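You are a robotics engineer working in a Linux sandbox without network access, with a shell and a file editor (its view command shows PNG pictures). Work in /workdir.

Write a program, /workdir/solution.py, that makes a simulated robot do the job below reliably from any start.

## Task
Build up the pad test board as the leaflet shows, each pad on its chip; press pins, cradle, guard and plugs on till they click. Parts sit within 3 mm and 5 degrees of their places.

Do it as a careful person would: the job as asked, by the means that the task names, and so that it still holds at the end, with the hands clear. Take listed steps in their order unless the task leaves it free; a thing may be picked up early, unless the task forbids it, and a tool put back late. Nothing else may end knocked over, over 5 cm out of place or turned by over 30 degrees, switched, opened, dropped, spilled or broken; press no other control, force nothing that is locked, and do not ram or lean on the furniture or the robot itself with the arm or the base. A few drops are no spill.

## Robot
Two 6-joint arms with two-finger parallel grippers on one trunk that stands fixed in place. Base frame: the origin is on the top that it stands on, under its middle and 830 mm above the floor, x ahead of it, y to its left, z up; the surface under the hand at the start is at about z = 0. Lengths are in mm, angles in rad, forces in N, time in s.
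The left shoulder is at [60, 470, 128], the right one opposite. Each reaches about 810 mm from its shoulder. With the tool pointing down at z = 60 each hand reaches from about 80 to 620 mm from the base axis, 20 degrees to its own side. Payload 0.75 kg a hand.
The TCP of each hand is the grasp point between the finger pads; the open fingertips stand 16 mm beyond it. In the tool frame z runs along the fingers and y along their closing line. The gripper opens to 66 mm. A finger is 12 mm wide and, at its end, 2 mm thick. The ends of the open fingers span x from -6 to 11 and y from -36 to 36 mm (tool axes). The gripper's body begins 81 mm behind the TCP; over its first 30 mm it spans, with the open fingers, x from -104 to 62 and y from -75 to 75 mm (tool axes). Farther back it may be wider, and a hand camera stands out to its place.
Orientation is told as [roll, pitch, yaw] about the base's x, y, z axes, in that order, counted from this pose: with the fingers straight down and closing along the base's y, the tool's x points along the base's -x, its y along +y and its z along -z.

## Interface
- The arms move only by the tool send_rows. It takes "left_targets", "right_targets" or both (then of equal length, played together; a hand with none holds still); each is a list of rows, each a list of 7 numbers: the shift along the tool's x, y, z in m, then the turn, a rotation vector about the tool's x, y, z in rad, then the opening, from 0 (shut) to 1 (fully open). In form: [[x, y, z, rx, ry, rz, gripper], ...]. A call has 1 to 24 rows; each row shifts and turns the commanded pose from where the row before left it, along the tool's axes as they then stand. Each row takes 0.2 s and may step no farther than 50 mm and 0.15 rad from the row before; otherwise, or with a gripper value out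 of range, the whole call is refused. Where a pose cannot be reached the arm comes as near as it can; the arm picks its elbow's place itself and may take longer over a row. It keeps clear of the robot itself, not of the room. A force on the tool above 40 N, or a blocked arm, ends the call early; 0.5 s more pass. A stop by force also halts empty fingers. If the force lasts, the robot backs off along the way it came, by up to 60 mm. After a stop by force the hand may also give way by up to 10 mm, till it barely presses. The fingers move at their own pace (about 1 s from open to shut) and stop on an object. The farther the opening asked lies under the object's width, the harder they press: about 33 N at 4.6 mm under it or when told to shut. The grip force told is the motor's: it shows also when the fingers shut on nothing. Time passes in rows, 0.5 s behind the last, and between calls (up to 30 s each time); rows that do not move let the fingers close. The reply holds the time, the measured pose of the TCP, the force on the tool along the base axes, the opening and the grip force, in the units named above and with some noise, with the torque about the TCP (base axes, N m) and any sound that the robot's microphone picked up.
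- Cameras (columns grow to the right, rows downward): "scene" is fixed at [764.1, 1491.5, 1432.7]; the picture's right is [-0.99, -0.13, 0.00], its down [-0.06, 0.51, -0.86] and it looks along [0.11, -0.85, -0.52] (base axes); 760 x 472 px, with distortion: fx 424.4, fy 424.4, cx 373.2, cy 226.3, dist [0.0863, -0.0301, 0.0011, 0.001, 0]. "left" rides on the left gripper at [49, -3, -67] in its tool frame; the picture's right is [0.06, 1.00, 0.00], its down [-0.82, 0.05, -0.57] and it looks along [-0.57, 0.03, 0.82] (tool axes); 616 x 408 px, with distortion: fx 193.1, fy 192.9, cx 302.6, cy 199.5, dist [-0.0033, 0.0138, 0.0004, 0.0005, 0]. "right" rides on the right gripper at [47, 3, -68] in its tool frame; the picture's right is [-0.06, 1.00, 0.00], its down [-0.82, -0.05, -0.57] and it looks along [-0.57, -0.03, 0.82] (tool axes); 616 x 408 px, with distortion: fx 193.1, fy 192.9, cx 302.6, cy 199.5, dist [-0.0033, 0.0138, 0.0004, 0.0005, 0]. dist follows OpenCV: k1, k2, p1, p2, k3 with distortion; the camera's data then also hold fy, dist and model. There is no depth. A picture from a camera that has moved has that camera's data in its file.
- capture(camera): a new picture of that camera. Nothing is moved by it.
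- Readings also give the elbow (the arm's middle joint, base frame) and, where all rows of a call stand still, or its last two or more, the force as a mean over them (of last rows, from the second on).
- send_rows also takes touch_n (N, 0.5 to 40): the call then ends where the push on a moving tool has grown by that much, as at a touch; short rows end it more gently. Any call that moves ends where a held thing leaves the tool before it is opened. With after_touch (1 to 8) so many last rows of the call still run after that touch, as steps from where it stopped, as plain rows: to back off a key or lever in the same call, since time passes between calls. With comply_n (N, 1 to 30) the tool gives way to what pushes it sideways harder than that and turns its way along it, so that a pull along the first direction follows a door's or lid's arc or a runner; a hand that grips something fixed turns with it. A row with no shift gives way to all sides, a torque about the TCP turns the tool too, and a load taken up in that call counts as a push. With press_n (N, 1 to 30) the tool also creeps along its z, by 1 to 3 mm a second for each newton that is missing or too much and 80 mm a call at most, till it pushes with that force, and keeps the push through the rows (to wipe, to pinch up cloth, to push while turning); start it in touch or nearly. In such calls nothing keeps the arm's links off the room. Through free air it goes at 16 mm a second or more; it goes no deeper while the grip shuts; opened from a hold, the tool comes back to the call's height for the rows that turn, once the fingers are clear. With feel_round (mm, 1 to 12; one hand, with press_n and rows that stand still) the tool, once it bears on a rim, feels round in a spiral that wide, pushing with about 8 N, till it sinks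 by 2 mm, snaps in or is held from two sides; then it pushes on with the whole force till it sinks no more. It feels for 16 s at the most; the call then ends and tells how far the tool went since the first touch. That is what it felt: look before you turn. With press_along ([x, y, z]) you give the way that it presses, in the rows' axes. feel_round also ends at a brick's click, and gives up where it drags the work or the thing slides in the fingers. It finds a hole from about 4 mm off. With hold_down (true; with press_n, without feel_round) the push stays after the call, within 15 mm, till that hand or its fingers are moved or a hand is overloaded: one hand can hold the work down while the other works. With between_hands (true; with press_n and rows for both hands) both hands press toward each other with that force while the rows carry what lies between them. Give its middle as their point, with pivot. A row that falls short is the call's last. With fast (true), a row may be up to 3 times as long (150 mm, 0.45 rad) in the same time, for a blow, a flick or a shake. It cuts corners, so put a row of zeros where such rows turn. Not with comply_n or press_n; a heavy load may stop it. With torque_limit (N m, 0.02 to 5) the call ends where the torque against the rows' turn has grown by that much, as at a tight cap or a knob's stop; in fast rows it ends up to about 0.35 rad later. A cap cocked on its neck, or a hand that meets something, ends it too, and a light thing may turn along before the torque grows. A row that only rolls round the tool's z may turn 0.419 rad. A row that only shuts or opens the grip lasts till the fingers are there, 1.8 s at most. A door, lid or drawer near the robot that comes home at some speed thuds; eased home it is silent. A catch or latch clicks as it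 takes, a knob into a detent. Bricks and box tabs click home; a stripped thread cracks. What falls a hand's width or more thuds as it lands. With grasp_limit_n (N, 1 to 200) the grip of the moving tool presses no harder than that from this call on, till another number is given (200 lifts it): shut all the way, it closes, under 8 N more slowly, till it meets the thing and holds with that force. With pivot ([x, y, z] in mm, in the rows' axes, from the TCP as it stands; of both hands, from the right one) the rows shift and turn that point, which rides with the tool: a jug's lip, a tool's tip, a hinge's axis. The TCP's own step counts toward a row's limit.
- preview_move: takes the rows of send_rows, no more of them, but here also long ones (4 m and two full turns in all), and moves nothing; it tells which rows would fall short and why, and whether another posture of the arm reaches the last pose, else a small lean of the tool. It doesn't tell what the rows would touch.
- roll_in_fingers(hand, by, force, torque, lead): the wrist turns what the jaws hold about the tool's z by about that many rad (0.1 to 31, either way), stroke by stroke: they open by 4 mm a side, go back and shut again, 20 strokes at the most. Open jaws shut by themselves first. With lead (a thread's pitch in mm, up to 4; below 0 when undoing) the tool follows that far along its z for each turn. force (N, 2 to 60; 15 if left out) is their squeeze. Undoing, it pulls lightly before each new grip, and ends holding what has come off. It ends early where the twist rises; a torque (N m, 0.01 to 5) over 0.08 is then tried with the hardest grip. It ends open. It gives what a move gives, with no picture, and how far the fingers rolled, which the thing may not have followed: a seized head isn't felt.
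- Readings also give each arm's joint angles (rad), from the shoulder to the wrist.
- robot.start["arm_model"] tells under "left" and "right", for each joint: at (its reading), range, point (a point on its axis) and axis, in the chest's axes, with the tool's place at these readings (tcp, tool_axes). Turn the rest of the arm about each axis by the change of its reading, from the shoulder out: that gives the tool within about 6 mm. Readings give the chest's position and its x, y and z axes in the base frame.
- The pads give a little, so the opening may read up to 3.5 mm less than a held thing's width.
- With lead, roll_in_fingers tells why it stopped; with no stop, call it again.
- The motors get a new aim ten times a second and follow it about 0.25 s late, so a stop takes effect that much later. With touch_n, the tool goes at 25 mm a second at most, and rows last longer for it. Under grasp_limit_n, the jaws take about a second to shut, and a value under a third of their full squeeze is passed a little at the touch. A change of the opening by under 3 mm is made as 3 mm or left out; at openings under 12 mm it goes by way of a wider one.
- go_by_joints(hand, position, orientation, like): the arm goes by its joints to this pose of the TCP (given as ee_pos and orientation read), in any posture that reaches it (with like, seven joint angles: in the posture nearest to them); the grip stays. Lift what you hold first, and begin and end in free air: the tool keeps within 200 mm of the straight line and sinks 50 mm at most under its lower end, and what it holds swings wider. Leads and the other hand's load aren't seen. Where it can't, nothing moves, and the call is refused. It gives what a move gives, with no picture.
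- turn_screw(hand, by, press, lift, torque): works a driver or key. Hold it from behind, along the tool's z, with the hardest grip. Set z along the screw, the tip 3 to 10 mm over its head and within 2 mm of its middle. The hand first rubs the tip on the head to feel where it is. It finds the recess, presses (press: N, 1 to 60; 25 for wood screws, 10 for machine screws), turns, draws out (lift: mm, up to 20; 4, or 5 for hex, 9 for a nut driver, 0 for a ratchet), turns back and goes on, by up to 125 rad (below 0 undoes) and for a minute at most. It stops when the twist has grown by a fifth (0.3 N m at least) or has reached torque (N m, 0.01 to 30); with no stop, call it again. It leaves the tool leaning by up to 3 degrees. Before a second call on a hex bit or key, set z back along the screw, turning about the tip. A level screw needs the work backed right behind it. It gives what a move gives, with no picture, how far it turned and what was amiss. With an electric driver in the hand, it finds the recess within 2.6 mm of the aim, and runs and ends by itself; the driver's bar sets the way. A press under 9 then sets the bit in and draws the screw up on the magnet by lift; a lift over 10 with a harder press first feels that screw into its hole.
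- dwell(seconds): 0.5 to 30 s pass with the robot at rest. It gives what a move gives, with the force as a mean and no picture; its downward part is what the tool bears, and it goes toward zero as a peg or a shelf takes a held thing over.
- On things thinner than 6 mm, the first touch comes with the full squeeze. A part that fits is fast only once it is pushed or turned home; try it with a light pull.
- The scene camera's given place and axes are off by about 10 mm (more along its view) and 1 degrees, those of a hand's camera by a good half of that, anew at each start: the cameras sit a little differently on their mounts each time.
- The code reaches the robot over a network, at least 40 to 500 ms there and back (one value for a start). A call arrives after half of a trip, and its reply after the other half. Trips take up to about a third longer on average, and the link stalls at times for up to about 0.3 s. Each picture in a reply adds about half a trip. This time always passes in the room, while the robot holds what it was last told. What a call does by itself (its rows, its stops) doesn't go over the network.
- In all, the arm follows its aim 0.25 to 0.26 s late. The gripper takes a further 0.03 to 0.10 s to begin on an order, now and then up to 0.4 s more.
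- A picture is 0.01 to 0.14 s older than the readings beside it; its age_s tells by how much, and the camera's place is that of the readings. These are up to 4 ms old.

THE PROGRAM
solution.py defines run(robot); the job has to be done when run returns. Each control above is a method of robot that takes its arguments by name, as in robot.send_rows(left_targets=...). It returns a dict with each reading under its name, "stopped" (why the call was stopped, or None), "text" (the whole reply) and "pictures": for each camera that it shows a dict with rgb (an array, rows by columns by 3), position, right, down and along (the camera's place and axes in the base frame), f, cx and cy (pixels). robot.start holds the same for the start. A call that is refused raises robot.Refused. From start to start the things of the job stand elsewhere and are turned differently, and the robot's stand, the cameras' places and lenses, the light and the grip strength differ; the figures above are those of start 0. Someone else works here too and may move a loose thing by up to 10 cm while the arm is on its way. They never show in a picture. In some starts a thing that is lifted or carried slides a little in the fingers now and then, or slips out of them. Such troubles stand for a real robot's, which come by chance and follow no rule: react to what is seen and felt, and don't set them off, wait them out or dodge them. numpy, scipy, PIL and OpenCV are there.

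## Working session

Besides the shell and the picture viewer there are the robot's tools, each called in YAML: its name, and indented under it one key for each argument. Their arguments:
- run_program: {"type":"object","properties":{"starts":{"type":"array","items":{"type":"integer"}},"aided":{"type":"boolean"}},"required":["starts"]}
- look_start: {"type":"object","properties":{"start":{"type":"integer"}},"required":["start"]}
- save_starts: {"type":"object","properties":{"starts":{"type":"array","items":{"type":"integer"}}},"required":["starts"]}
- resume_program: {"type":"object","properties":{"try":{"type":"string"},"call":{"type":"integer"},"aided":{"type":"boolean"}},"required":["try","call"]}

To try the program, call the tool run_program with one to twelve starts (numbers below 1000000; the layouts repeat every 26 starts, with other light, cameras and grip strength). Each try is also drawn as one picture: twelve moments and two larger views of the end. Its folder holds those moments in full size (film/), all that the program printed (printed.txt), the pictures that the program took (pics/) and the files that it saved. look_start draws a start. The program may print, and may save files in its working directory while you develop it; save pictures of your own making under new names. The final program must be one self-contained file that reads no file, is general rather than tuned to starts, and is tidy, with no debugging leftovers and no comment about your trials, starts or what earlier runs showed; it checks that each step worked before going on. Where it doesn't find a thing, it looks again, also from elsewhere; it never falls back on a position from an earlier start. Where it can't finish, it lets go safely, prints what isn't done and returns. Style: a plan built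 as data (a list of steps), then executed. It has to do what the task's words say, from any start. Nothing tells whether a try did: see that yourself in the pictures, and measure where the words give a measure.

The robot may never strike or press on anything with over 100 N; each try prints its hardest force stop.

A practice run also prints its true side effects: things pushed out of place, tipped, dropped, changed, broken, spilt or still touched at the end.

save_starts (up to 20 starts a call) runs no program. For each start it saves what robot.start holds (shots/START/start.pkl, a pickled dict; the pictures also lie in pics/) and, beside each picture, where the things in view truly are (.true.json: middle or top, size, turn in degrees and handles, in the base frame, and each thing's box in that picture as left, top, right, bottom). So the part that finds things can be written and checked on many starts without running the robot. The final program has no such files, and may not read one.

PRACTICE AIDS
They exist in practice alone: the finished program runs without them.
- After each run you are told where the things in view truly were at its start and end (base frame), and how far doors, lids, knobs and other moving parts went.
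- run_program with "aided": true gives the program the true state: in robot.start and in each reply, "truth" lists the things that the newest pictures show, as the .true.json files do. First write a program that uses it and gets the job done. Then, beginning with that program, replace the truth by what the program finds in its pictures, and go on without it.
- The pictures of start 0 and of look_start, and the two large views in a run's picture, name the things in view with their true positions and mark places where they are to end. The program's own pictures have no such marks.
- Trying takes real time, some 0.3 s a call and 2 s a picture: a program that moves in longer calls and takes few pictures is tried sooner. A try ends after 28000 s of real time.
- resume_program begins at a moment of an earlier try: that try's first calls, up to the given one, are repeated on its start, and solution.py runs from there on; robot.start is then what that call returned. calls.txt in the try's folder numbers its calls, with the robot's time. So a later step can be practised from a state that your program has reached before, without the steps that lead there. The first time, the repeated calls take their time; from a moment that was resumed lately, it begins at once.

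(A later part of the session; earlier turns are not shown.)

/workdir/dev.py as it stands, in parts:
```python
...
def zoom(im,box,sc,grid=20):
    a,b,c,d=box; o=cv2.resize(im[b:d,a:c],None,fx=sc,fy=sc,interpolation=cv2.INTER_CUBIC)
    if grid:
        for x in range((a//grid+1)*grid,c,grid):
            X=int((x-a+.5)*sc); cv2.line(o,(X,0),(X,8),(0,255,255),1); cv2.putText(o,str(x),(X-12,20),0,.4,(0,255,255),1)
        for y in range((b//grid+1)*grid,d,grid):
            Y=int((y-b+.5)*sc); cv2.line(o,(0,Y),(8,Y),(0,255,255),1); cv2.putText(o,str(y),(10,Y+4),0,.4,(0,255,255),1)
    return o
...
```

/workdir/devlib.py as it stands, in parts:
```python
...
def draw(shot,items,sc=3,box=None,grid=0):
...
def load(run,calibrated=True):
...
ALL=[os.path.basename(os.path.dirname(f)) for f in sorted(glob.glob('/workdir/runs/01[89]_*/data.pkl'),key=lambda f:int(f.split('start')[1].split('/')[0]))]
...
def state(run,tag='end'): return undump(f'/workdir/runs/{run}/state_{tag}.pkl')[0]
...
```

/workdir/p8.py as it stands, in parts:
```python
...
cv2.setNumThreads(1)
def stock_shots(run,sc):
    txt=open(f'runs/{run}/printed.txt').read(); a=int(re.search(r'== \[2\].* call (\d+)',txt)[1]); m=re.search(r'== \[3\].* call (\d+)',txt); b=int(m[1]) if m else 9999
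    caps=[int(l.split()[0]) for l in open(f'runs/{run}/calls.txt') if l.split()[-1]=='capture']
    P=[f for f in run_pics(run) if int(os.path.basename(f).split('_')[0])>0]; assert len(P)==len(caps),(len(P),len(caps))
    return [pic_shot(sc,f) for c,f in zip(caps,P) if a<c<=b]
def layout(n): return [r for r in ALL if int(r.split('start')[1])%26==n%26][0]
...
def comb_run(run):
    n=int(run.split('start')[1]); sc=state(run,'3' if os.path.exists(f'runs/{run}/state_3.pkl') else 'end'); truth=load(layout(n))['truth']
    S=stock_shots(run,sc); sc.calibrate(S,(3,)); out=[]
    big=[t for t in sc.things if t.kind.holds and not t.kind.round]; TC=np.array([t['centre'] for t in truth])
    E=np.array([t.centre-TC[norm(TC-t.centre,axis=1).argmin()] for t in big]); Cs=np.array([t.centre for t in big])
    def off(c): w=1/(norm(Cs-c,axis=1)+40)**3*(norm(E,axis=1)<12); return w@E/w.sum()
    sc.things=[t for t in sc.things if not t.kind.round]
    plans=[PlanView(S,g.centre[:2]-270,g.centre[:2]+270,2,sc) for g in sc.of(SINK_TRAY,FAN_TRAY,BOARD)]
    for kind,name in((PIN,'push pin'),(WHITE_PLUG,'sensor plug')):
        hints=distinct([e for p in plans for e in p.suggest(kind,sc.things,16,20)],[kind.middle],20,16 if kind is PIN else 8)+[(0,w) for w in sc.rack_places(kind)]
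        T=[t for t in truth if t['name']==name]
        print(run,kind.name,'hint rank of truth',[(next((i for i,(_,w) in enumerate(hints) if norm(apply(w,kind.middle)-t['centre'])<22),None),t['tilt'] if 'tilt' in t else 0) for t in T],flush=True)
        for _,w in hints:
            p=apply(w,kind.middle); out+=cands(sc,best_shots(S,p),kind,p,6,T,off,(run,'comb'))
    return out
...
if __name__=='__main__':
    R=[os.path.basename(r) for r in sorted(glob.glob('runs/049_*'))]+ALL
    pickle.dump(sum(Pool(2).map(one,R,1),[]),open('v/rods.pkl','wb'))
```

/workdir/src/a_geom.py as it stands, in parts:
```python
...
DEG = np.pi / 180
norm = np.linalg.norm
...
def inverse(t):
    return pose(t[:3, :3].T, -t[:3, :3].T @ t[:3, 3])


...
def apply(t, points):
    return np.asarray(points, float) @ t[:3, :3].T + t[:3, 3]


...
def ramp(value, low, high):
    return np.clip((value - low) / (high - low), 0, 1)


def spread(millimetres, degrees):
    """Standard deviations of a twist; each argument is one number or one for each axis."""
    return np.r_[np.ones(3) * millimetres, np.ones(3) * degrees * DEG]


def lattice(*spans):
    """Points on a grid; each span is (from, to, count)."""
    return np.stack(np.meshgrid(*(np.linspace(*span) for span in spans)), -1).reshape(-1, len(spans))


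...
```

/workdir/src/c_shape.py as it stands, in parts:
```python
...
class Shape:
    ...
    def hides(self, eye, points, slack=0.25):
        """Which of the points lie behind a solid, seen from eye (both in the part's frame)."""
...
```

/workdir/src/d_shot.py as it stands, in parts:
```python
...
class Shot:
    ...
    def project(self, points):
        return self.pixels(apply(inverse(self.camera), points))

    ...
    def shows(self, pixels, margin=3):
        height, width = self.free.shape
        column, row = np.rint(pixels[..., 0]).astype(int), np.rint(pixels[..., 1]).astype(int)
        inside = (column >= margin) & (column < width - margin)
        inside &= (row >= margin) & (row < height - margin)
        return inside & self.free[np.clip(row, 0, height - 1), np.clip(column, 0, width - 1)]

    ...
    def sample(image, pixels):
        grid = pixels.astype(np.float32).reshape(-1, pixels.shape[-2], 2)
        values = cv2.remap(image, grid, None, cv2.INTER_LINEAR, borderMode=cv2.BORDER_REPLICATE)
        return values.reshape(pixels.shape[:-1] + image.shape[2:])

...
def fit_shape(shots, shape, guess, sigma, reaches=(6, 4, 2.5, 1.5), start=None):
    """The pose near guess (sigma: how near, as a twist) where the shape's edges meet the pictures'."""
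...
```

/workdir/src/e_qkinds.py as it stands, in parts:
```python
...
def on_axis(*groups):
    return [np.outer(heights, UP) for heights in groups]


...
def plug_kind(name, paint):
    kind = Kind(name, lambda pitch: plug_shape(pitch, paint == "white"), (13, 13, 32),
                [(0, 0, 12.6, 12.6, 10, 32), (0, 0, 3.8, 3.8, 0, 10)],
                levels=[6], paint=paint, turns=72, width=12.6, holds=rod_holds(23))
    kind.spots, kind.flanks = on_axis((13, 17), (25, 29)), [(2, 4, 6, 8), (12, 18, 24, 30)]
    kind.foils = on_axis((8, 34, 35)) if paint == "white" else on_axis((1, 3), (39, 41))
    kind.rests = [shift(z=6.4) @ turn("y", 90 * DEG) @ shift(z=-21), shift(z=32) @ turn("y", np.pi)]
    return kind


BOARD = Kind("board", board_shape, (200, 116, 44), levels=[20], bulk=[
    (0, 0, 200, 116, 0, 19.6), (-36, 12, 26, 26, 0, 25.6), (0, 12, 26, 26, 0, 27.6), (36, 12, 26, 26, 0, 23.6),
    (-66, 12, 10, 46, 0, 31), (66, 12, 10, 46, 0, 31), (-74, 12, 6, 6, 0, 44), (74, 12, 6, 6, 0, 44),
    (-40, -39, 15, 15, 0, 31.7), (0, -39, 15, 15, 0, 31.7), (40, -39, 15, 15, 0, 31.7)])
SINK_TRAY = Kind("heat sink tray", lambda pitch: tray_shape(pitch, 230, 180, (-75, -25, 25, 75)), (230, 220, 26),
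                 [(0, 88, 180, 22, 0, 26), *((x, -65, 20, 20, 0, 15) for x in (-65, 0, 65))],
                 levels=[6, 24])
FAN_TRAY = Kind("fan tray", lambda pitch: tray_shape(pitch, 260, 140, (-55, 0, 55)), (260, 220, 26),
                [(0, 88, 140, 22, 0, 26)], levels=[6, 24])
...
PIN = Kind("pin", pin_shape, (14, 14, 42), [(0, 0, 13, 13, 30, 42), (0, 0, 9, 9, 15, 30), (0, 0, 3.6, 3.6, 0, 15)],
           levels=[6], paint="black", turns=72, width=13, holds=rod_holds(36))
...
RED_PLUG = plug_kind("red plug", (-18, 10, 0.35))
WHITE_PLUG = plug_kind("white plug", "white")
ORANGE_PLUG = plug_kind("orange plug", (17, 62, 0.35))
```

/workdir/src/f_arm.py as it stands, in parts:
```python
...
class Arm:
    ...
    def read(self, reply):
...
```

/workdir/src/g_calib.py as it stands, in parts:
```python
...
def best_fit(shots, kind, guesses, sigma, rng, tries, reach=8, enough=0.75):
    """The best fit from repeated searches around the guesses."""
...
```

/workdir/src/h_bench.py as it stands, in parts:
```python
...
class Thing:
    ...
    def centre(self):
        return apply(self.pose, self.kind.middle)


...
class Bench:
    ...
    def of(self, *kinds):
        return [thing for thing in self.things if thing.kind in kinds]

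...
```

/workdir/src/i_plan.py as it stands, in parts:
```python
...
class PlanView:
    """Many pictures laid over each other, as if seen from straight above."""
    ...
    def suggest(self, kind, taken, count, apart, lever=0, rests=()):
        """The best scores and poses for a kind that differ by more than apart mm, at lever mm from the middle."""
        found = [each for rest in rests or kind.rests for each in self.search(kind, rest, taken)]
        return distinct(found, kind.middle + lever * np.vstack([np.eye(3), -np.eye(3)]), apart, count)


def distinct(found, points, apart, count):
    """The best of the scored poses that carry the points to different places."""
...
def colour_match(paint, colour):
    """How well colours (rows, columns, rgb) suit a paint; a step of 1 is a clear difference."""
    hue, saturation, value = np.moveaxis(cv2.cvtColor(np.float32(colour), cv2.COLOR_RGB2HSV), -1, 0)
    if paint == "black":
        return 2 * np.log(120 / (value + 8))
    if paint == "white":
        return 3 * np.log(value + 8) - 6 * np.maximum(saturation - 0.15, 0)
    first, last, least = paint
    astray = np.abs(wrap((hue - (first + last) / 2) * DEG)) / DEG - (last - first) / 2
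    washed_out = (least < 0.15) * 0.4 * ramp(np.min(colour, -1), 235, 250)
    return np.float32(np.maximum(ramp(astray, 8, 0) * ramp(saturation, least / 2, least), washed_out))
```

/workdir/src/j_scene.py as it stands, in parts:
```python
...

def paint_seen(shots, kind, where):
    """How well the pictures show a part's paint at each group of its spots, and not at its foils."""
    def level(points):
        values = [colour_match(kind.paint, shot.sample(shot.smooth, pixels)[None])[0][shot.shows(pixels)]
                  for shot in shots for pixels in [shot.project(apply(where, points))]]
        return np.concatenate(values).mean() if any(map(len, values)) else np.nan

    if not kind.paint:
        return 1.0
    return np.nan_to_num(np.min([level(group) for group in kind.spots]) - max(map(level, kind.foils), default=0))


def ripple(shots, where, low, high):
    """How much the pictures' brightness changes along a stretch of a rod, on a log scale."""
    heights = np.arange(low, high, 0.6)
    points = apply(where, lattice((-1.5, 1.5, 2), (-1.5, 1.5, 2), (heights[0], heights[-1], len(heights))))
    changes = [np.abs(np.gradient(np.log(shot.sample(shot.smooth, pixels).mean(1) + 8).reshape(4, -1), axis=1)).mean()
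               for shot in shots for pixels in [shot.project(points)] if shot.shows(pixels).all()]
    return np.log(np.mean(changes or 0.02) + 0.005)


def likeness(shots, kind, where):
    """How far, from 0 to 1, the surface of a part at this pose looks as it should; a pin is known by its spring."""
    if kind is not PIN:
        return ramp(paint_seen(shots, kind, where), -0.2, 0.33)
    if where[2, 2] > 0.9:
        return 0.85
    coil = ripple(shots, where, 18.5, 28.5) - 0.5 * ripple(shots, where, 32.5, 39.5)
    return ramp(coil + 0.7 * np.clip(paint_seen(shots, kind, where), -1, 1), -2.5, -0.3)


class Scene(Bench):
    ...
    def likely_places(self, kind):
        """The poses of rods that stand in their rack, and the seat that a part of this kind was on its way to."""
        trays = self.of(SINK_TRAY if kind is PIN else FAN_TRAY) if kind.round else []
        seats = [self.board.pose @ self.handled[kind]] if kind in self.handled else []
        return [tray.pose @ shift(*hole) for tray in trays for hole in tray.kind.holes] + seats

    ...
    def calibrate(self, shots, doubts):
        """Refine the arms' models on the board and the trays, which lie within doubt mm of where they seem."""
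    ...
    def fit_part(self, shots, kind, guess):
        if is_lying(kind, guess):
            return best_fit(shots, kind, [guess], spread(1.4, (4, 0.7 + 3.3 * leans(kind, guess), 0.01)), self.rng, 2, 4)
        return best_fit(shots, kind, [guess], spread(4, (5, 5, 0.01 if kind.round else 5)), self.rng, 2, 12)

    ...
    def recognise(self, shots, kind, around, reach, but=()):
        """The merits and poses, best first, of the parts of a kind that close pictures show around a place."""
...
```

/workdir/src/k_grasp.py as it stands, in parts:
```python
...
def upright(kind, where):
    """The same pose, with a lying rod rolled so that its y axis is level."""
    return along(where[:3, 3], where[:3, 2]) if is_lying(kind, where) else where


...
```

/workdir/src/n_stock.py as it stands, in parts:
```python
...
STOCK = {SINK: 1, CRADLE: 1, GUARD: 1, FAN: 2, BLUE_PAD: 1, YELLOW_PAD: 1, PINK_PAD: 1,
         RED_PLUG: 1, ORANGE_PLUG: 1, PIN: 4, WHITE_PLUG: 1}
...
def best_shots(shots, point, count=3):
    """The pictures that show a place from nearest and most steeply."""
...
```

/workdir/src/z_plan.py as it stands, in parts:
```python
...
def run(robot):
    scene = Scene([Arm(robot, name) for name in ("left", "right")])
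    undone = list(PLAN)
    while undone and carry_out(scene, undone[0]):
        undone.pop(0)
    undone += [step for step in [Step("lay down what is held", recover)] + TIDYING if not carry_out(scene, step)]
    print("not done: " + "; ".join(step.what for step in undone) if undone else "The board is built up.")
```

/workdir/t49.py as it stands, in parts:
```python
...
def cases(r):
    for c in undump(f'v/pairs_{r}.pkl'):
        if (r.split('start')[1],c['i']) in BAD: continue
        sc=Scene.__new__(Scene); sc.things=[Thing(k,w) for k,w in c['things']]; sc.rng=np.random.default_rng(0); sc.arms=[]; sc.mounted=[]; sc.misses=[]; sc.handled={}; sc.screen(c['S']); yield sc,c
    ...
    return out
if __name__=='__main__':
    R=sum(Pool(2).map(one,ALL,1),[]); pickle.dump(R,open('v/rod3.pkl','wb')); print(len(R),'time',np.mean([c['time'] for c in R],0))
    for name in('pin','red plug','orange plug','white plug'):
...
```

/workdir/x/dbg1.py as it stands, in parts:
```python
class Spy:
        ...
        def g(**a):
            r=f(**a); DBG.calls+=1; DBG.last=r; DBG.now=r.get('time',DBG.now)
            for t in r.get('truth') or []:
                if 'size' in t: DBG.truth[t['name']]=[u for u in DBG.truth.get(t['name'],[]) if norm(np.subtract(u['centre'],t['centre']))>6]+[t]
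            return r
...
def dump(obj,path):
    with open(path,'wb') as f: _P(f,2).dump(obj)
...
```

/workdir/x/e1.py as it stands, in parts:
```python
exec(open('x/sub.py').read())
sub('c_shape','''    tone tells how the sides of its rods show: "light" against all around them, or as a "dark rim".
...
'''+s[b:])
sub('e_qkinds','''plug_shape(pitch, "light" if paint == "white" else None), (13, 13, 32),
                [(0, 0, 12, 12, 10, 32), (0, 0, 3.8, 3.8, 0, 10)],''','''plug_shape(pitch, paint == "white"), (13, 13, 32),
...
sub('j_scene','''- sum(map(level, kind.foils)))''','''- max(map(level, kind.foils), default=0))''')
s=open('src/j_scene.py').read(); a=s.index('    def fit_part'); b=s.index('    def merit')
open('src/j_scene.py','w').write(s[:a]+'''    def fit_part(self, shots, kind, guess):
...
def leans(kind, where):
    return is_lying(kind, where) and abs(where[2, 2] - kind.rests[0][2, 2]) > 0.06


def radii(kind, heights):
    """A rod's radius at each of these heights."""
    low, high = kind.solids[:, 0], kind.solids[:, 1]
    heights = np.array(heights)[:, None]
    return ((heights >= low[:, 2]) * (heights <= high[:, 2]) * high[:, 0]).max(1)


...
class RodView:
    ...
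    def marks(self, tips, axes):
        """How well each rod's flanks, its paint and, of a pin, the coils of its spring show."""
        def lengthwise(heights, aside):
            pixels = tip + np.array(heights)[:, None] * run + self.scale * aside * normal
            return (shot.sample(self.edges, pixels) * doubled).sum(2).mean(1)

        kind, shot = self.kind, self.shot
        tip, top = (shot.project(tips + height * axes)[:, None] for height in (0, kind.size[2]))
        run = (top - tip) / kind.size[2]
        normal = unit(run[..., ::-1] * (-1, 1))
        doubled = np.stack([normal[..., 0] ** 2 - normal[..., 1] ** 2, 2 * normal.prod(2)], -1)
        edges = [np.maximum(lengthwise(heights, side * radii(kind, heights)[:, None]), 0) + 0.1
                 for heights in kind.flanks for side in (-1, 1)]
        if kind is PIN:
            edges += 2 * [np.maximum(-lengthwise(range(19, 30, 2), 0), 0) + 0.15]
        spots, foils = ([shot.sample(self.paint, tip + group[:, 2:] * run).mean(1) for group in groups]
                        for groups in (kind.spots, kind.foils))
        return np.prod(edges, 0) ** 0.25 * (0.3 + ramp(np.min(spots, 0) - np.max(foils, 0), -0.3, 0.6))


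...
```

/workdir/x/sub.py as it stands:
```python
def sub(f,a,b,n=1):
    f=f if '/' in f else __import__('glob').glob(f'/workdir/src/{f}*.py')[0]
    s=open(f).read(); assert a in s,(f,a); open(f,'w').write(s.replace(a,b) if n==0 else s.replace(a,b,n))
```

```bash
cd /workdir && cat > x/e2.py <<'EOF'
exec(open('x/sub.py').read())
sub('e_qkinds','''    kind.foils = on_axis((8, 34, 35)) if paint == "white" else on_axis((1, 3), (39, 41))
''','''    kind.foils = on_axis((1, 3), (39, 41))
    if paint == "white":
        kind.foils = [np.array([(0, -6, 6), (0, 6, 6), (0, -10, 21), (0, 10, 21), (0, 0, 36)])]
''')
sub('i_rods','''        def lengthwise(heights, aside):
            pixels = tip + np.array(heights)[:, None] * run + self.scale * aside * normal
            return (shot.sample(self.edges, pixels) * doubled).sum(2).mean(1)
''','''        def sample(image, heights, aside):
            return shot.sample(image, tip + np.c_[heights] * run + self.scale * np.c_[aside] * normal).mean(1)

        def lengthwise(heights, aside):
            return (sample(self.edges, heights, aside) * doubled[:, 0]).sum(1)
''')
sub('i_rods','''lengthwise(heights, side * radii(kind, heights)[:, None])''','''lengthwise(np.array(heights), side * radii(kind, heights))''')
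sub('i_rods','''lengthwise(range(19, 30, 2), 0)''','''lengthwise(np.arange(19, 30, 2), 0)''')
sub('i_rods','''[shot.sample(self.paint, tip + group[:, 2:] * run).mean(1) for group in groups]''','''[sample(self.paint, group[:, 2], group[:, 1]) for group in groups]''')
sub('j_scene','''            return best_fit(shots, kind, [guess], spread(1.4, (4, 0.7 + 3.3 * leans(kind, guess), 0.01)), self.rng, 2, 4)
''','''            sigma = spread((1.2, 1.5, 2.5), (4, 4 if leans(kind, guess) else 0.7, 0.01))
            return best_fit(shots, kind, [guess], sigma, self.rng, 2, 6)
''')
EOF
python x/e2.py; time python t49.py; cat > t50.py <<'EOF'
from t49 import *
R=pickle.load(open('v/rod3.pkl','rb')); T=[]
for x in R:
    b=x['res'][0]
    if not(norm(b['err'][:2])>2.5 or abs(b['err'][2])>5 or abs(b['dt'])>8 or abs(b['dy'])>8 or b['m']<.33): continue
    for sc,c in cases(x['r']):
        if c['i']!=x['i']: continue
        s=c['S'][0]; s.blockers=[]; p=s.project(apply(c['pose'],c['k'].middle)).astype(int); box=(p[0]-40,p[1]-40,p[0]+40,p[1]+40)
        a=zoom(s.rgb,box,2,0); cv2.putText(a,f"{x['r'][9:]}/{x['i']}",(2,12),0,.4,(255,255,0))
        T.append(np.vstack([a,draw(s,[(c['k'].shape,c['pose'])]+[(t.kind.shape,t.pose) for t in sc.of(SINK_TRAY,FAN_TRAY)],2,box),draw(s,[(c['k'].shape,b['pose'])],2,box)]))
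cv2.imwrite('v/a.png',np.hstack(T[:10])[...,::-1])
EOF
python t50.py
```

```text
151 time 1.4533708206075706
   018_start0 69 pin 2 tilt 114 z 14.0 ref 0.74 merit 0.37 [-0.84 -0.23  0.82] 1 1
   019_start2 52 pin 2 tilt 83 z 6.0 ref 0.47 merit 0.23 [ 0.12 -0.32  0.26] 0 3
   018_start14 38 pin 2 tilt 82 z 14.0 ref 0.50 merit 0.37 [-0.05  0.08 -2.46] 1 0
   018_start17 70 pin 2 tilt 83 z 6.0 ref 0.71 merit 0.44 [ 1.75  1.09 10.9 ] -18 2
   018_start42 70 pin 2 tilt 83 z 14.0 ref 0.61 merit 0.38 [ 0.36  0.1  -0.5 ] 0 0
pin 81 true p5/25/50 [0.52 0.6  0.69] false p50/95/100 [0.21 0.39 0.59] err sd [0.14 0.15 0.92] [ 0.05 -0.01  0.02] tilt,yaw [0.3 0. ] [1.2 0.5]
   019_start9 46 red plug 2 tilt 90 z 14.0 ref 0.58 merit 0.55 [-2.19 -2.61  0.61] -1 0
   019_start12 48 red plug 2 tilt 90 z 6.0 ref 0.50 merit 0.45 [-0.31 -0.13 -0.37] 0 8
   018_start15 51 red plug 2 tilt 90 z 14.0 ref 0.58 merit 0.60 [ 2.7  -2.16 -2.22] -1 -4
   018_start17 40 red plug 2 tilt 90 z 6.0 ref 0.57 merit 0.56 [-2.89  4.26  1.31] 0 4
   018_start19 54 red plug 2 tilt 99 z 9.0 ref 0.70 merit 0.69 [-0.63  0.24 -0.09] -8 1
red plug 17 true p5/25/50 [0.47 0.57 0.64] false p50/95/100 [0.1  0.38 0.43] err sd [0.17 0.16 0.36] [ 0.11 -0.09 -0.51] tilt,yaw [0.4 0.1] [0.7 0.5]
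   018_start25 48 orange plug 2 tilt 90 z 14.0 ref 0.66 merit 0.44 [-1.06 -8.52 -6.46] 0 88
orange plug 22 true p5/25/50 [0.51 0.64 0.69] false p50/95/100 [0.06 0.19 0.44] err sd [0.15 0.15 0.76] [ 0.   -0.07 -0.57] tilt,yaw [ 0.3 -0. ] [1.  1.2]
   018_start23 56 white plug 2 tilt 90 z 7.0 ref 0.65 merit 0.54 [ 3.64 -1.38 -0.84] -3 0
white plug 19 true p5/25/50 [0.52 0.58 0.64] false p50/95/100 [0.15 0.33 0.52] err sd [0.07 0.06 0.2 ] [ 0.02 -0.03 -0.16] tilt,yaw [0.3 0.2] [0.5 0.7]
absent pin [(0.33, '21', 40), (0.34, '13', 52), (0.35, '1', 50), (0.35, '12', 38), (0.38, '24', 38), (0.44, '4', 40)]
absent white plug [(0.51, '19', 52), (0.52, '10', 38), (0.52, '17', 56), (0.54, '19', 48), (0.56, '5', 58), (0.58, '24', 54)]
real	3m42.402s
user	7m17.811s
sys	0m2.912s
```

View /workdir/v/a.png

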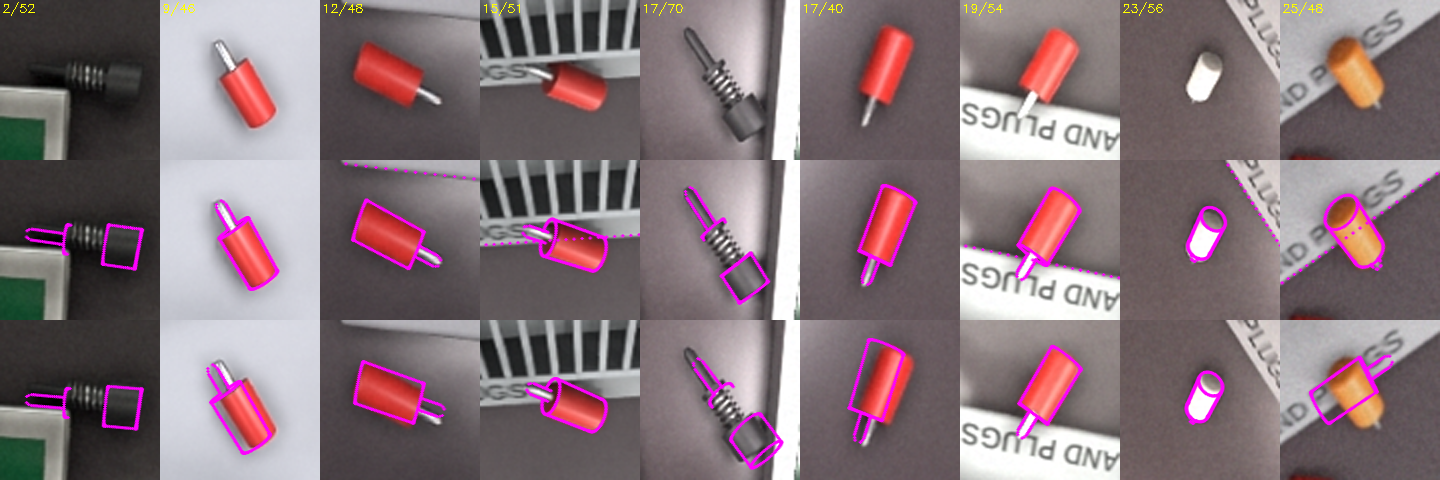

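```bash
cd /workdir && cat > t51.py <<'EOF'
from t49 import *
def one(r):
    out=[]
    for sc,c in cases(r):
        S=c['S']; mid=apply(c['pose'],c['k'].middle)
        if c['k'] is WHITE_PLUG: out.append(dict(r=r,i=c['i'],true=1,pose=c['pose'],m=c['score']))
        for m,w in sc.recognise(S,WHITE_PLUG,mid,25)[:3]:
            if m>.33 and not(c['k'] is WHITE_PLUG and norm(apply(w,WHITE_PLUG.middle)-mid)<10): out.append(dict(r=r,i=c['i'],true=0,pose=w,m=m))
    return out
if __name__=='__main__':
    pickle.dump(sum(Pool(2).map(one,ALL,1),[]),open('v/white.pkl','wb'))
EOF
time python t51.py; cat > t52.py <<'EOF'
from t49 import *
W=pickle.load(open('v/white.pkl','rb')); CC={(r,c['i']):c for r in ALL for sc,c in cases(r)}
if __name__=='__main__':
  T=[]
  for x in sorted([x for x in W if not x['true']],key=lambda x:-x['m'])[:36]:
    s=CC[x['r'],x['i']]['S'][0]; s.blockers=[]; p=s.project(apply(x['pose'],WHITE_PLUG.middle)).astype(int).clip(32,(584,376)); box=(p[0]-32,p[1]-32,p[0]+32,p[1]+32)
    a=zoom(s.rgb,box,2,0); cv2.putText(a,f"{x['r'][9:]}/{x['i']} {x['m']:.2f}",(2,12),0,.4,(255,0,0)); T.append(np.vstack([a,draw(s,[(WHITE_PLUG.sketch,x['pose'])],2,box)]))
  T+=[0*T[0]]*(-len(T)%12); cv2.imwrite('v/a.png',np.vstack([np.hstack(T[i:i+12]) for i in range(0,len(T),12)])[...,::-1]); print(len(W))
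EOF
python t52.py
```

```text
163
real	2m14.700s
user	4m22.650s
sys	0m2.096s
```

View /workdir/v/a.png

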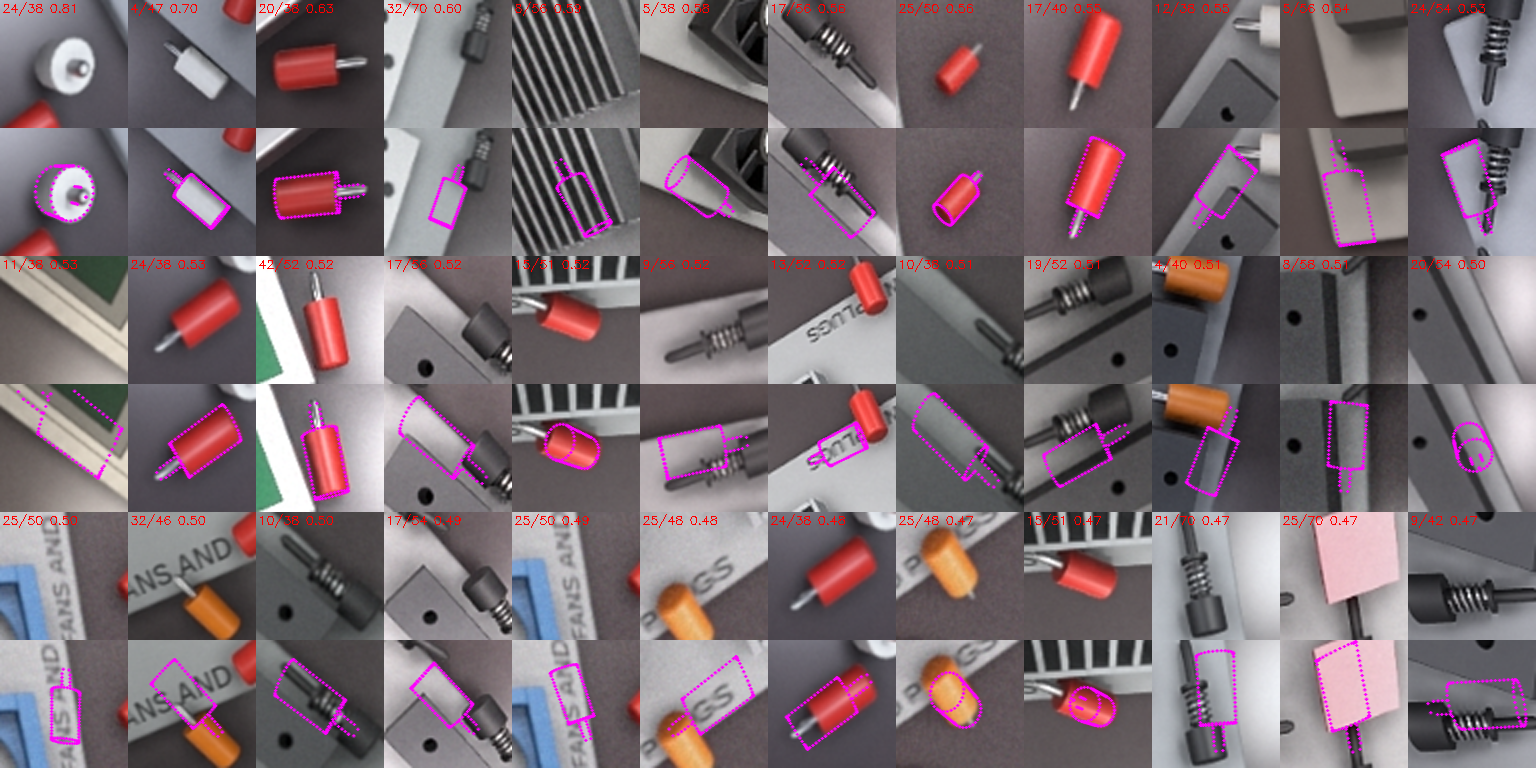

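```bash
cd /workdir && cat > t53.py <<'EOF'
from t52 import *
def lv(S,w,P,f=None):
    v=[(colour_match('white',s.sample(s.smooth,px)[None])[0] if f is None else f(s.sample(s.smooth,px)))[s.shows(px)] for s in S for px in [s.project(apply(w,P))]]; return np.concatenate(v)
L=lambda y,h:lattice((0,0,1),y,h)
F=[]
for x in W:
    S=CC[x['r'],x['i']]['S']; w=x['pose']
    if abs(w[2,2])>.9 or (x['r'][9:],x['i'])==('4',47): continue
    w=upright(WHITE_PLUG,w)
    B=lv(S,w,L((-3,3,3),(14,28,5))); sat=lv(S,w,L((-3,3,3),(14,28,5)),lambda c:1-c.min(1)/(c.max(1)+1)).mean()
    d=[B.mean()-lv(S,w,P).mean() for P in(L((-9,-9,1),(14,28,3)),L((9,9,1),(14,28,3)),L((-3,3,3),(37,37,1)),L((-5,5,2),(5,5,1)))]
    f=fit_shape(S,WHITE_PLUG.shape,w,spread(.1,.1),(1.5,))
    F.append((x['true'],f.score,*np.sort(d),B.std(),sat,paint_seen(S,WHITE_PLUG,w)))
F=np.array(F); T=F[F[:,0]==1]; N=F[F[:,0]==0]
print(T[np.argsort(T[:,2]),1:]); print(N[np.argsort(-N[:,2]),1:][:30])
EOF
python t53.py
```

```text
[[0.6  0.04 2.54 2.64 3.   0.58 0.04 1.  ]
 [0.79 0.35 0.75 1.93 2.   0.01 0.01 1.43]
 [0.79 0.54 0.74 0.79 0.9  0.18 0.02 0.73]
 [0.66 0.82 1.25 1.37 1.49 0.01 0.01 1.24]
 [0.57 0.84 0.9  1.2  1.26 0.   0.01 0.94]
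 [0.72 0.91 1.06 1.93 2.46 0.   0.01 1.27]
 [0.72 0.93 1.34 1.42 1.48 0.05 0.02 1.29]
 [0.52 1.03 1.38 1.57 1.6  0.02 0.03 1.42]
 [0.62 1.06 1.25 1.59 2.7  0.11 0.05 1.78]
 [0.53 1.09 1.56 1.7  1.8  0.13 0.02 1.47]
 [0.72 1.1  1.22 1.27 1.54 0.04 0.02 1.23]
 [0.72 1.12 1.21 2.59 3.01 0.09 0.02 1.76]
 [0.83 1.12 1.23 1.46 1.93 0.12 0.03 1.45]
 [0.61 1.2  1.22 1.77 2.28 0.06 0.05 1.66]
 [0.61 1.33 1.42 1.58 2.11 0.29 0.08 1.32]
 [0.59 1.42 1.62 1.83 2.24 0.12 0.07 1.81]
 [0.46 2.18 2.25 2.26 3.11 0.19 0.04 2.26]
 [0.66 2.39 3.24 3.4  3.69 0.11 0.05 3.21]
 [0.56 2.72 2.78 3.4  3.62 0.14 0.06 3.2 ]
 [0.63 3.34 4.39 4.52 5.27 0.18 0.02 4.53]]
[[ 0.38  1.09  1.41  1.8   2.    0.14  0.04  1.48]
 [ 0.38  0.81  0.85  1.35  1.9   0.51  0.03  1.11]
 [ 0.38  0.8   0.97  1.34  2.07  0.31  0.03  1.14]
 [ 0.63  0.75  0.9   1.06  1.16  0.49  0.64  0.68]
 [ 0.51  0.64  0.82  1.66  1.99  0.53  0.03  1.34]
 [ 0.38  0.32  1.39  2.19  2.89  0.01  0.01  2.1 ]
 [ 0.38  0.3   1.16  1.98  2.68  0.3   0.03  1.3 ]
 [ 0.16  0.28  1.58  2.21  2.28  0.22  0.08  1.53]
 [ 0.52  0.25  1.23  1.65  1.77  0.44  0.12  1.22]
 [ 0.34  0.24  0.38  0.54  0.87  0.97  0.05  1.31]
 [ 0.67  0.17  0.2   0.53  0.65  0.43  0.74  0.1 ]
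 [ 0.49  0.16  0.23  0.85  1.8   0.37  0.02  0.76]
 [ 0.45  0.15  0.23  2.29  2.39  0.33  0.09  1.2 ]
 [ 0.44  0.12  1.31  1.57  1.65  0.65  0.01  1.41]
 [ 0.36  0.12  0.17  0.37  0.74  0.89  0.05  0.31]
 [ 0.34  0.11  0.15  1.15  1.76  0.23  0.08  1.19]
 [ 0.36  0.11  0.81  1.64  2.15  1.6   0.05  1.92]
 [ 0.48  0.1   0.61  2.12  2.62  0.05  0.05  1.47]
 [ 0.36  0.1   1.1   1.93  2.29  1.35  0.04  1.8 ]
 [ 0.84  0.09  0.28  0.28  0.32  0.48  0.64  0.15]
 [ 0.35  0.07  0.33  0.89  1.42  0.49  0.07  0.73]
 [ 0.38  0.06  0.38  1.89  2.33  0.39  0.03  0.49]
 [ 0.38  0.03  1.13  1.6   2.01  0.69  0.06  1.54]
 [ 0.39  0.03  0.57  0.73  2.    0.29  0.06  0.76]
 [ 0.4   0.01  1.41  2.36  3.38  1.85  0.06  2.81]
 [ 0.36  0.    0.06  0.33  1.59  0.88  0.04  1.33]
 [ 0.49 -0.    0.17  1.26  1.85  0.27  0.02  0.65]
 [ 0.39 -0.    0.09  0.37  0.6   0.64  0.08  1.04]
 [ 0.34 -0.02  0.03  1.32  1.6   0.04  0.01  0.75]
 [ 0.45 -0.03 -0.02  1.51  2.1   0.12  0.05  0.87]]/workdir/t53.py:11: RuntimeWarning: Mean of empty slice.
  d=[B.mean()-lv(S,w,P).mean() for P in(L((-9,-9,1),(14,28,3)),L((9,9,1),(14,28,3)),L((-3,3,3),(37,37,1)),L((-5,5,2),(5,5,1)))]
numpy/_core/_methods.py:144: RuntimeWarning: invalid value encountered in divide
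  ret = ret.dtype.type(ret / rcount)
```

```bash
cd /workdir && cat > x/e3.py <<'EOF'
exec(open('x/sub.py').read())
sub('e_qkinds','''    kind.foils = on_axis((1, 3), (39, 41))
    if paint == "white":
        kind.foils = [np.array([(0, -6, 6), (0, 6, 6), (0, -10, 21), (0, 10, 21), (0, 0, 36)])]
''','''    kind.foils = [lattice((0, 0, 1), *spans) for spans in (
        [(-9, -9, 1), (14, 28, 3)], [(9, 9, 1), (14, 28, 3)], [(-3, 3, 2), (37, 39, 2)], [(-5, 5, 2), (3, 5, 2)])]
''')
sub('i_rods','''np.min(spots, 0) - np.max(foils, 0)''','''np.min(spots, 0) - np.mean(foils, 0)''')
sub('i_plan','''- 6 * np.maximum(saturation - 0.15, 0)''','''- 10 * np.maximum(saturation - 0.15, 0)''')
s=open('src/j_scene.py').read(); a=s.index('def paint_seen'); b=s.index('def ripple')
open('src/j_scene.py','w').write(s[:a]+'''def paint_seen(shots, kind, where):
    """How well the pictures show a part's paint at each group of its spots, and at none of its foils.

    The foils of a plug lie around it, and count only where they are seen past it."""
    def levels(groups, past):
        for points in groups:
            values = []
            for shot in shots:
                eye, pixels = apply(inverse(where), shot.camera[:3, 3]), shot.project(apply(where, points))
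                seen = shot.shows(pixels) & ~(past & kind.shape.hides(eye, 2 * points - eye, -1))
                values.extend(colour_match(kind.paint, shot.sample(shot.smooth, pixels)[None])[0][seen])
            yield from [np.mean(values)] if values else []

    if not kind.paint:
        return 1.0
    spots, foils = list(levels(kind.spots, False)), list(levels(kind.foils, kind in PLUGS))
    return min(spots) - max(foils, default=0) if spots and (foils or not kind.foils) else 0.0


'''+s[b:])
sub('e_qkinds','''ORANGE_PLUG = plug_kind("orange plug", (17, 62, 0.35))
''','''ORANGE_PLUG = plug_kind("orange plug", (17, 62, 0.35))
PLUGS = RED_PLUG, WHITE_PLUG, ORANGE_PLUG
''')
sub('j_scene','''        return ramp(paint_seen(shots, kind, where), -0.2, 0.33)''','''        return ramp(paint_seen(shots, kind, where), -0.3 if kind in PLUGS else -0.2, 0.5 if kind in PLUGS else 0.33)''')
EOF
python x/e3.py; time python t49.py
```

```text
151 time 1.6099448472458795
   018_start0 69 pin 2 tilt 114 z 14.0 ref 0.74 merit 0.37 [-0.84 -0.23  0.82] 1 1
   019_start2 52 pin 2 tilt 83 z 6.0 ref 0.47 merit 0.23 [ 0.12 -0.32  0.26] 0 3
   018_start14 38 pin 2 tilt 82 z 14.0 ref 0.50 merit 0.37 [-0.05  0.08 -2.46] 1 0
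   018_start17 70 pin 2 tilt 83 z 6.0 ref 0.71 merit 0.44 [ 1.75  1.09 10.9 ] -18 2
   018_start42 70 pin 2 tilt 83 z 14.0 ref 0.61 merit 0.38 [ 0.36  0.1  -0.5 ] 0 0
pin 81 true p5/25/50 [0.52 0.6  0.69] false p50/95/100 [0.21 0.39 0.59] err sd [0.14 0.15 0.92] [ 0.05 -0.01  0.02] tilt,yaw [0.3 0. ] [1.2 0.5]
   019_start5 38 red plug 2 tilt 127 z 14.0 ref 0.57 merit 0.43 [0.66 0.97 1.23] -8 -3
   019_start12 48 red plug 2 tilt 90 z 6.0 ref 0.50 merit 0.45 [-0.26 -0.12 -0.47] 0 8
   018_start15 51 red plug 2 tilt 90 z 14.0 ref 0.58 merit 0.41 [-3.36 -2.16 -1.25] -8 168
   018_start19 54 red plug 2 tilt 99 z 9.0 ref 0.70 merit 0.67 [-0.63  0.24 -0.09] -8 1
red plug 18 true p5/25/50 [0.53 0.57 0.63] false p50/95/100 [0.11 0.41 0.48] err sd [0.1  0.11 0.27] [ 0.08 -0.09 -0.44] tilt,yaw [0.2 0.1] [0.5 0.4]
   018_start25 48 orange plug 2 tilt 90 z 14.0 ref 0.66 merit 0.48 [ 5.2  -4.51  0.87] -22 1
orange plug 22 true p5/25/50 [0.5  0.64 0.7 ] false p50/95/100 [0.08 0.22 0.4 ] err sd [0.15 0.16 0.73] [ 0.01 -0.06 -0.47] tilt,yaw [0.2 0. ] [1.1 1.1]
   018_start23 56 white plug 2 tilt 90 z 7.0 ref 0.65 merit 0.51 [ 3.46 -1.3  -0.66] -3 0
white plug 19 true p5/25/50 [0.51 0.54 0.63] false p50/95/100 [0.03 0.29 0.35] err sd [0.06 0.04 0.18] [ 0.02 -0.03 -0.13] tilt,yaw [0.3 0.1] [0.5 0.8]
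absent pin [(0.33, '21', 40), (0.34, '1', 50), (0.38, '24', 38), (0.4, '12', 38), (0.4, '13', 52), (0.4, '4', 40)]
absent white plug [(0.35, '17', 54), (0.35, '25', 64), (0.37, '5', 58), (0.37, '9', 42), (0.41, '12', 52), (0.45, '11', 58)]
real	4m8.540s
user	8m7.745s
sys	0m3.411s
```

```bash
cd /workdir && ls -d runs/04[5-9]_* runs/050_*; cat > t54.py <<'EOF'
from devlib import *
from multiprocessing import Pool
import re,sys
cv2.setNumThreads(1)
_s=open('p8.py').read(); exec(_s[_s.index('def stock_shots'):_s.index('ZS=')])
def one(run):
    n=int(run.split('start')[1]); sc=state(run,'3' if os.path.exists(f'runs/{run}/state_3.pkl') else 'end'); truth=load(layout(n))['truth']
    S=stock_shots(run,sc); sc.calibrate(S,(3,)); out=''
    sc.things=[t for t in sc.things if not t.kind.round]
    plans=[PlanView(S,g.centre[:2]-270,g.centre[:2]+270,2,sc) for g in sc.of(SINK_TRAY,FAN_TRAY,BOARD)]
    for kind,name in((RED_PLUG,'sensor plug'),(ORANGE_PLUG,'sensor plug'),(PIN,'push pin'),(WHITE_PLUG,'sensor plug')):
        t0=time.time(); m=STOCK[kind]; T=[t for t in truth if t['name']==name]
        hints=distinct([e for p in plans for e in p.suggest(kind,sc.things,16,20) if sc.level(apply(e[1],kind.head),-6)<BOARD.ground],[kind.middle],20,2*m+8)+[(0,w) for w in sc.likely_places(kind)]
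        found=[]
        for i,(_,w) in enumerate(hints):
            p=apply(w,kind.middle); found+=[(a+i*1e-6,b) for a,b in sc.recognise(best_shots(S,p),kind,p,6)]
        F=distinct(found,[kind.head],.8*kind.width,m+4); txt=[]
        for a,w in F:
            c=apply(w,kind.middle); t=min(T,key=lambda t:norm(c-t['centre'])); d=norm((c-t['centre'])[:2])
            txt.append(f"{a:.2f}"+(f"*({d:.0f},{np.arccos(w[2,2].clip(-1,1))/DEG:.0f}/{t.get('tilt',0)})" if d<12 else ''))
        for a,w in F[:m]: sc.things.append(Thing(kind,w))
        out+=f"{run} {kind.name} {time.time()-t0:.0f}s "+' '.join(txt)+'\n'
    return out
if __name__=='__main__':
    print(''.join(Pool(2).map(one,[os.path.basename(r) for r in sorted(glob.glob('runs/049_*')+glob.glob('runs/050_*'))],1)))
EOF
time python t54.py
```

```text
runs/045_start2
runs/046_start11
runs/047_start14
runs/048_start14
runs/049_start0
runs/049_start11
runs/049_start14
runs/049_start2
runs/049_start20
runs/049_start23
runs/049_start5
runs/049_start9
runs/050_start0
runs/050_start20
Still running in the background as job /tmp/bash_jobs.1000/a2a329b7eab6 (pid 11824).
```

```bash
cd /workdir && cat p10.py t42.py
```

```text
# held-rod dataset with truth from insertions -> v/rods_held.pkl
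from devlib import *
import re
def nums(s): return np.array([float(x) for x in s.split()])
D=[]
for run in sorted(glob.glob('runs/049_*')+glob.glob('runs/05*')):
    if not os.path.exists(run+'/views.pkl'): continue
    V={}
    for c,k,w,s in undump(run+'/views.pkl'):
        if getattr(s[0],'prior',None) is not None: V[c]=(k,w,s)
    last=None; ins=None; hist=[]
    for l in open(run+'/printed.txt'):
        if ' shut ' in l: last=ins=None; hist=[]
        m=re.match(r'\s+#(\d+)\s+taken.*\[(.*)\]',l)
        if m and int(m[1]) in V: last=(int(m[1]),nums(m[2])); hist.append(int(m[1]))
        m=re.match(r'\s+#(\d+) in \[(.*?)\] (\S+) \[(.*)\]',l)
        if m: ins=(nums(m[2]),float(m[3]),nums(m[4]))
        if 'heard: snap' in l and last and V[last[0]][0].round:
            if ins is None: continue
            k,w,s=V[last[0]]; prior=s[0].prior; bel=prior@from_twist(last[1]*spread(1,1)); T=s[-1].tool
            d=-(level_axes(T)[:,:2]@ins[0]+ins[2]*(1,1,0)); tip=bel[:3,3]+T[:3,:3].T@d
            D.append(dict(run=run[5:],call=last[0],kind=k,prior=prior,bel=bel,tip=tip,shots=s,tool=T,ins=ins)); last=None
dump(D,'v/rods_held.pkl')
for d in D:
    A=level_axes(d['tool']).T@d['tool'][:3,:3]
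    print(d['run'],d['call'],d['kind'].name,'tilt',int(np.degrees(np.arccos(-d['tool'][2,2]))),'truth-prior',(A@(d['tip']-d['prior'][:3,3]))[:2],'ins',d['ins'][0],d['ins'][1])
T=[]
for d in D:
    s=d['shots'][-1]; c=s.project(apply(d['prior'],d['kind'].middle)).round().astype(int); box=(c[0]-26,c[1]-58,c[0]+26,c[1]+52)
    T.append(zoom((255*(s.rgb/255)**.7).astype(np.uint8),box,3,0))
n=12; T+= [0*T[0]]*(-len(T)%n); cv2.imwrite('v/a.png',np.vstack([np.hstack(T[i:i+n]) for i in range(0,len(T),n)])[...,::-1])
import t41
from t41 import *
def profiles(self, shape, where, steps):
    points, tangents = self.outline(shape, where)
    if len(points) < 3: return np.zeros(0), np.zeros((0, 6)), np.zeros((0, len(steps)))
    to_camera = inverse(self.camera) @ where
    pixels = self.pixels(apply(to_camera, points))
    moves = np.stack([self.pixels(apply(to_camera, points + 0.01 * axis)) - pixels for axis in np.eye(3)], 1) / 0.01
    along = unit(np.einsum("ni,nij->nj", tangents, moves))
    normals = along[:, ::-1] * (-1, 1)
    slope = np.einsum("nij,nj->ni", moves, normals)
    line = pixels[:, None] + normals[:, None] * (steps[0] - 1.75 + 0.5 * np.arange(len(steps) + 7))[:, None]
    colours = sum(self.sample(self.smooth, line + k * along[:, None]) for k in (-1, 0, 1)) / 3
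    grey, change = colours.mean(2), colours[:, 5:-2] - colours[:, 2:-5]
    level, contrast = grey.mean(1,keepdims=True), norm(change, axis=2) / 2.6
    return points[:, 2], np.c_[slope, np.cross(points, slope)], contrast / (level + 25)
Shot.profiles=profiles
if __name__=='__main__':
    for name,p in zip(P,Pool(2).map(tune,list(P))):
        print(name,p); report([d for d in D if name in d['kind'].name],P[name][0](p))
```

```bash
cat /tmp/bash_jobs.1000/a2a329b7eab6/stdout /tmp/bash_jobs.1000/a2a329b7eab6/stderr | tail -50
```

```text
runs/049_start23
runs/049_start5
runs/049_start9
runs/050_start0
runs/050_start20
049_start0 red plug 36s 0.62*(3,91/90) 0.23*(8,160/90) 0.23 0.23*(4,89/90) 0.21
049_start0 orange plug 36s 0.61*(4,89/90) 0.26*(4,90/90) 0.24 0.23 0.22
049_start0 pin 56s 0.74*(5,84/83) 0.61*(5,113/112) 0.54*(6,2/0) 0.43 0.41*(5,112/114) 0.40 0.35*(6,84/83) 0.33
049_start0 white plug 41s 0.68*(4,91/90) 0.32 0.29 0.27 0.25
049_start11 red plug 34s 0.59*(6,90/90) 0.27*(7,162/90) 0.23 0.22 0.22
049_start11 orange plug 36s 0.72*(5,91/90) 0.22 0.22 0.22 0.19
049_start11 pin 49s 0.76*(4,83/83) 0.75*(5,84/83) 0.63*(3,96/96) 0.60*(4,1/0) 0.38*(6,83/96) 0.37*(4,84/83) 0.34 0.32
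049_start11 white plug 39s 0.52*(6,92/90) 0.39 0.38 0.37 0.34
049_start14 red plug 37s 0.68*(5,92/90) 0.32*(6,164/90) 0.24 0.23 0.21
049_start14 orange plug 37s 0.70*(5,92/90) 0.22 0.20*(4,91/90) 0.20 0.20
049_start14 pin 57s 0.76*(5,83/82) 0.71*(7,83/82) 0.65*(7,85/82) 0.39*(8,83/82) 0.39*(6,84/82) 0.33 0.33*(6,83/82) 0.30*(9,81/82)
049_start14 white plug 39s 0.55*(4,91/90) 0.34 0.34 0.32 0.32
049_start2 red plug 38s 0.58*(4,90/90) 0.27*(2,90/90) 0.19 0.18*(5,159/90) 0.17
049_start2 orange plug 35s 0.54*(5,91/90) 0.21*(5,91/90) 0.18 0.17 0.17
049_start2 pin 56s 0.77*(7,83/83) 0.71*(8,83/83) 0.68*(7,74/75) 0.67*(9,84/83) 0.34*(6,83/83) 0.34*(9,116/75) 0.27 0.26
049_start2 white plug 41s 0.57*(5,92/90) 0.49 0.44 0.42 0.31
049_start20 red plug 38s 0.66*(4,91/90) 0.31*(1,120/90) 0.24*(5,91/90) 0.20 0.18
049_start20 orange plug 37s 0.84*(4,91/90) 0.24*(5,91/90) 0.19 0.19 0.18
049_start20 pin 56s 0.66*(4,80/82) 0.57*(3,83/83) 0.54*(5,71/72) 0.51*(6,77/77) 0.37 0.31 0.30 0.28*(2,82/82)
049_start20 white plug 41s 0.73*(6,92/90) 0.36 0.36 0.35 0.33
049_start23 red plug 37s 0.81*(3,90/90) 0.24*(3,92/90) 0.18 0.17 0.16
049_start23 orange plug 35s 0.77*(3,92/90) 0.27*(8,161/90) 0.24*(0,90/90) 0.20 0.18
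049_start23 pin 55s 0.77*(5,83/82) 0.69*(2,83/83) 0.59*(2,83/82) 0.54*(3,83/82) 0.38 0.37*(7,83/83) 0.34 0.34
049_start23 white plug 41s 0.52*(2,92/90) 0.38 0.36 0.33 0.33
049_start5 red plug 37s 0.60*(3,128/127) 0.26*(3,91/90) 0.26*(3,91/90) 0.20 0.20
049_start5 orange plug 37s 0.70*(3,91/90) 0.36 0.34 0.30 0.26*(3,91/90)
049_start5 pin 58s 0.71*(1,83/82) 0.62*(1,83/82) 0.60*(1,106/105) 0.59*(1,77/76) 0.34 0.33*(3,83/82) 0.30 0.29*(3,84/82)
049_start5 white plug 40s 0.70*(3,91/90) 0.39 0.38 0.38 0.36
049_start9 red plug 37s 0.69*(0,91/90) 0.26*(0,91/90) 0.24 0.22 0.21
049_start9 orange plug 38s 0.74*(0,92/90) 0.32 0.26*(0,91/90) 0.24 0.22
049_start9 pin 57s 0.79*(1,82/83) 0.73*(1,82/83) 0.67*(1,84/83) 0.50*(2,94/95) 0.42*(3,84/83) 0.38*(5,81/95) 0.32 0.31
049_start9 white plug 41s 0.70*(0,91/90) 0.56 0.47 0.42 0.35
050_start0 red plug 38s 0.61*(4,92/90) 0.23 0.20 0.17 0.17
050_start0 orange plug 37s 0.43*(4,88/90) 0.23 0.23 0.20 0.20
050_start0 pin 58s 0.78*(6,83/83) 0.70*(6,113/112) 0.56*(7,1/0) 0.52 0.33*(2,83/83) 0.31 0.29 0.27
050_start0 white plug 43s 0.57*(4,88/90) 0.42 0.31 0.31 0.30
050_start20 red plug 38s 0.54*(5,90/90) 0.19 0.19 0.18 0.16
050_start20 orange plug 38s 0.65*(5,91/90) 0.19 0.19 0.19 0.18
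050_start20 pin 57s 0.77*(4,82/82) 0.66*(3,84/83) 0.63*(6,77/77) 0.56*(4,65/72) 0.39 0.27*(7,83/83) 0.25 0.25*(3,108/82)
050_start20 white plug 43s 0.37 0.37 0.36*(6,92/90) 0.32 0.29


real	14m45.832s
user	28m55.351s
sys	0m20.055s
```

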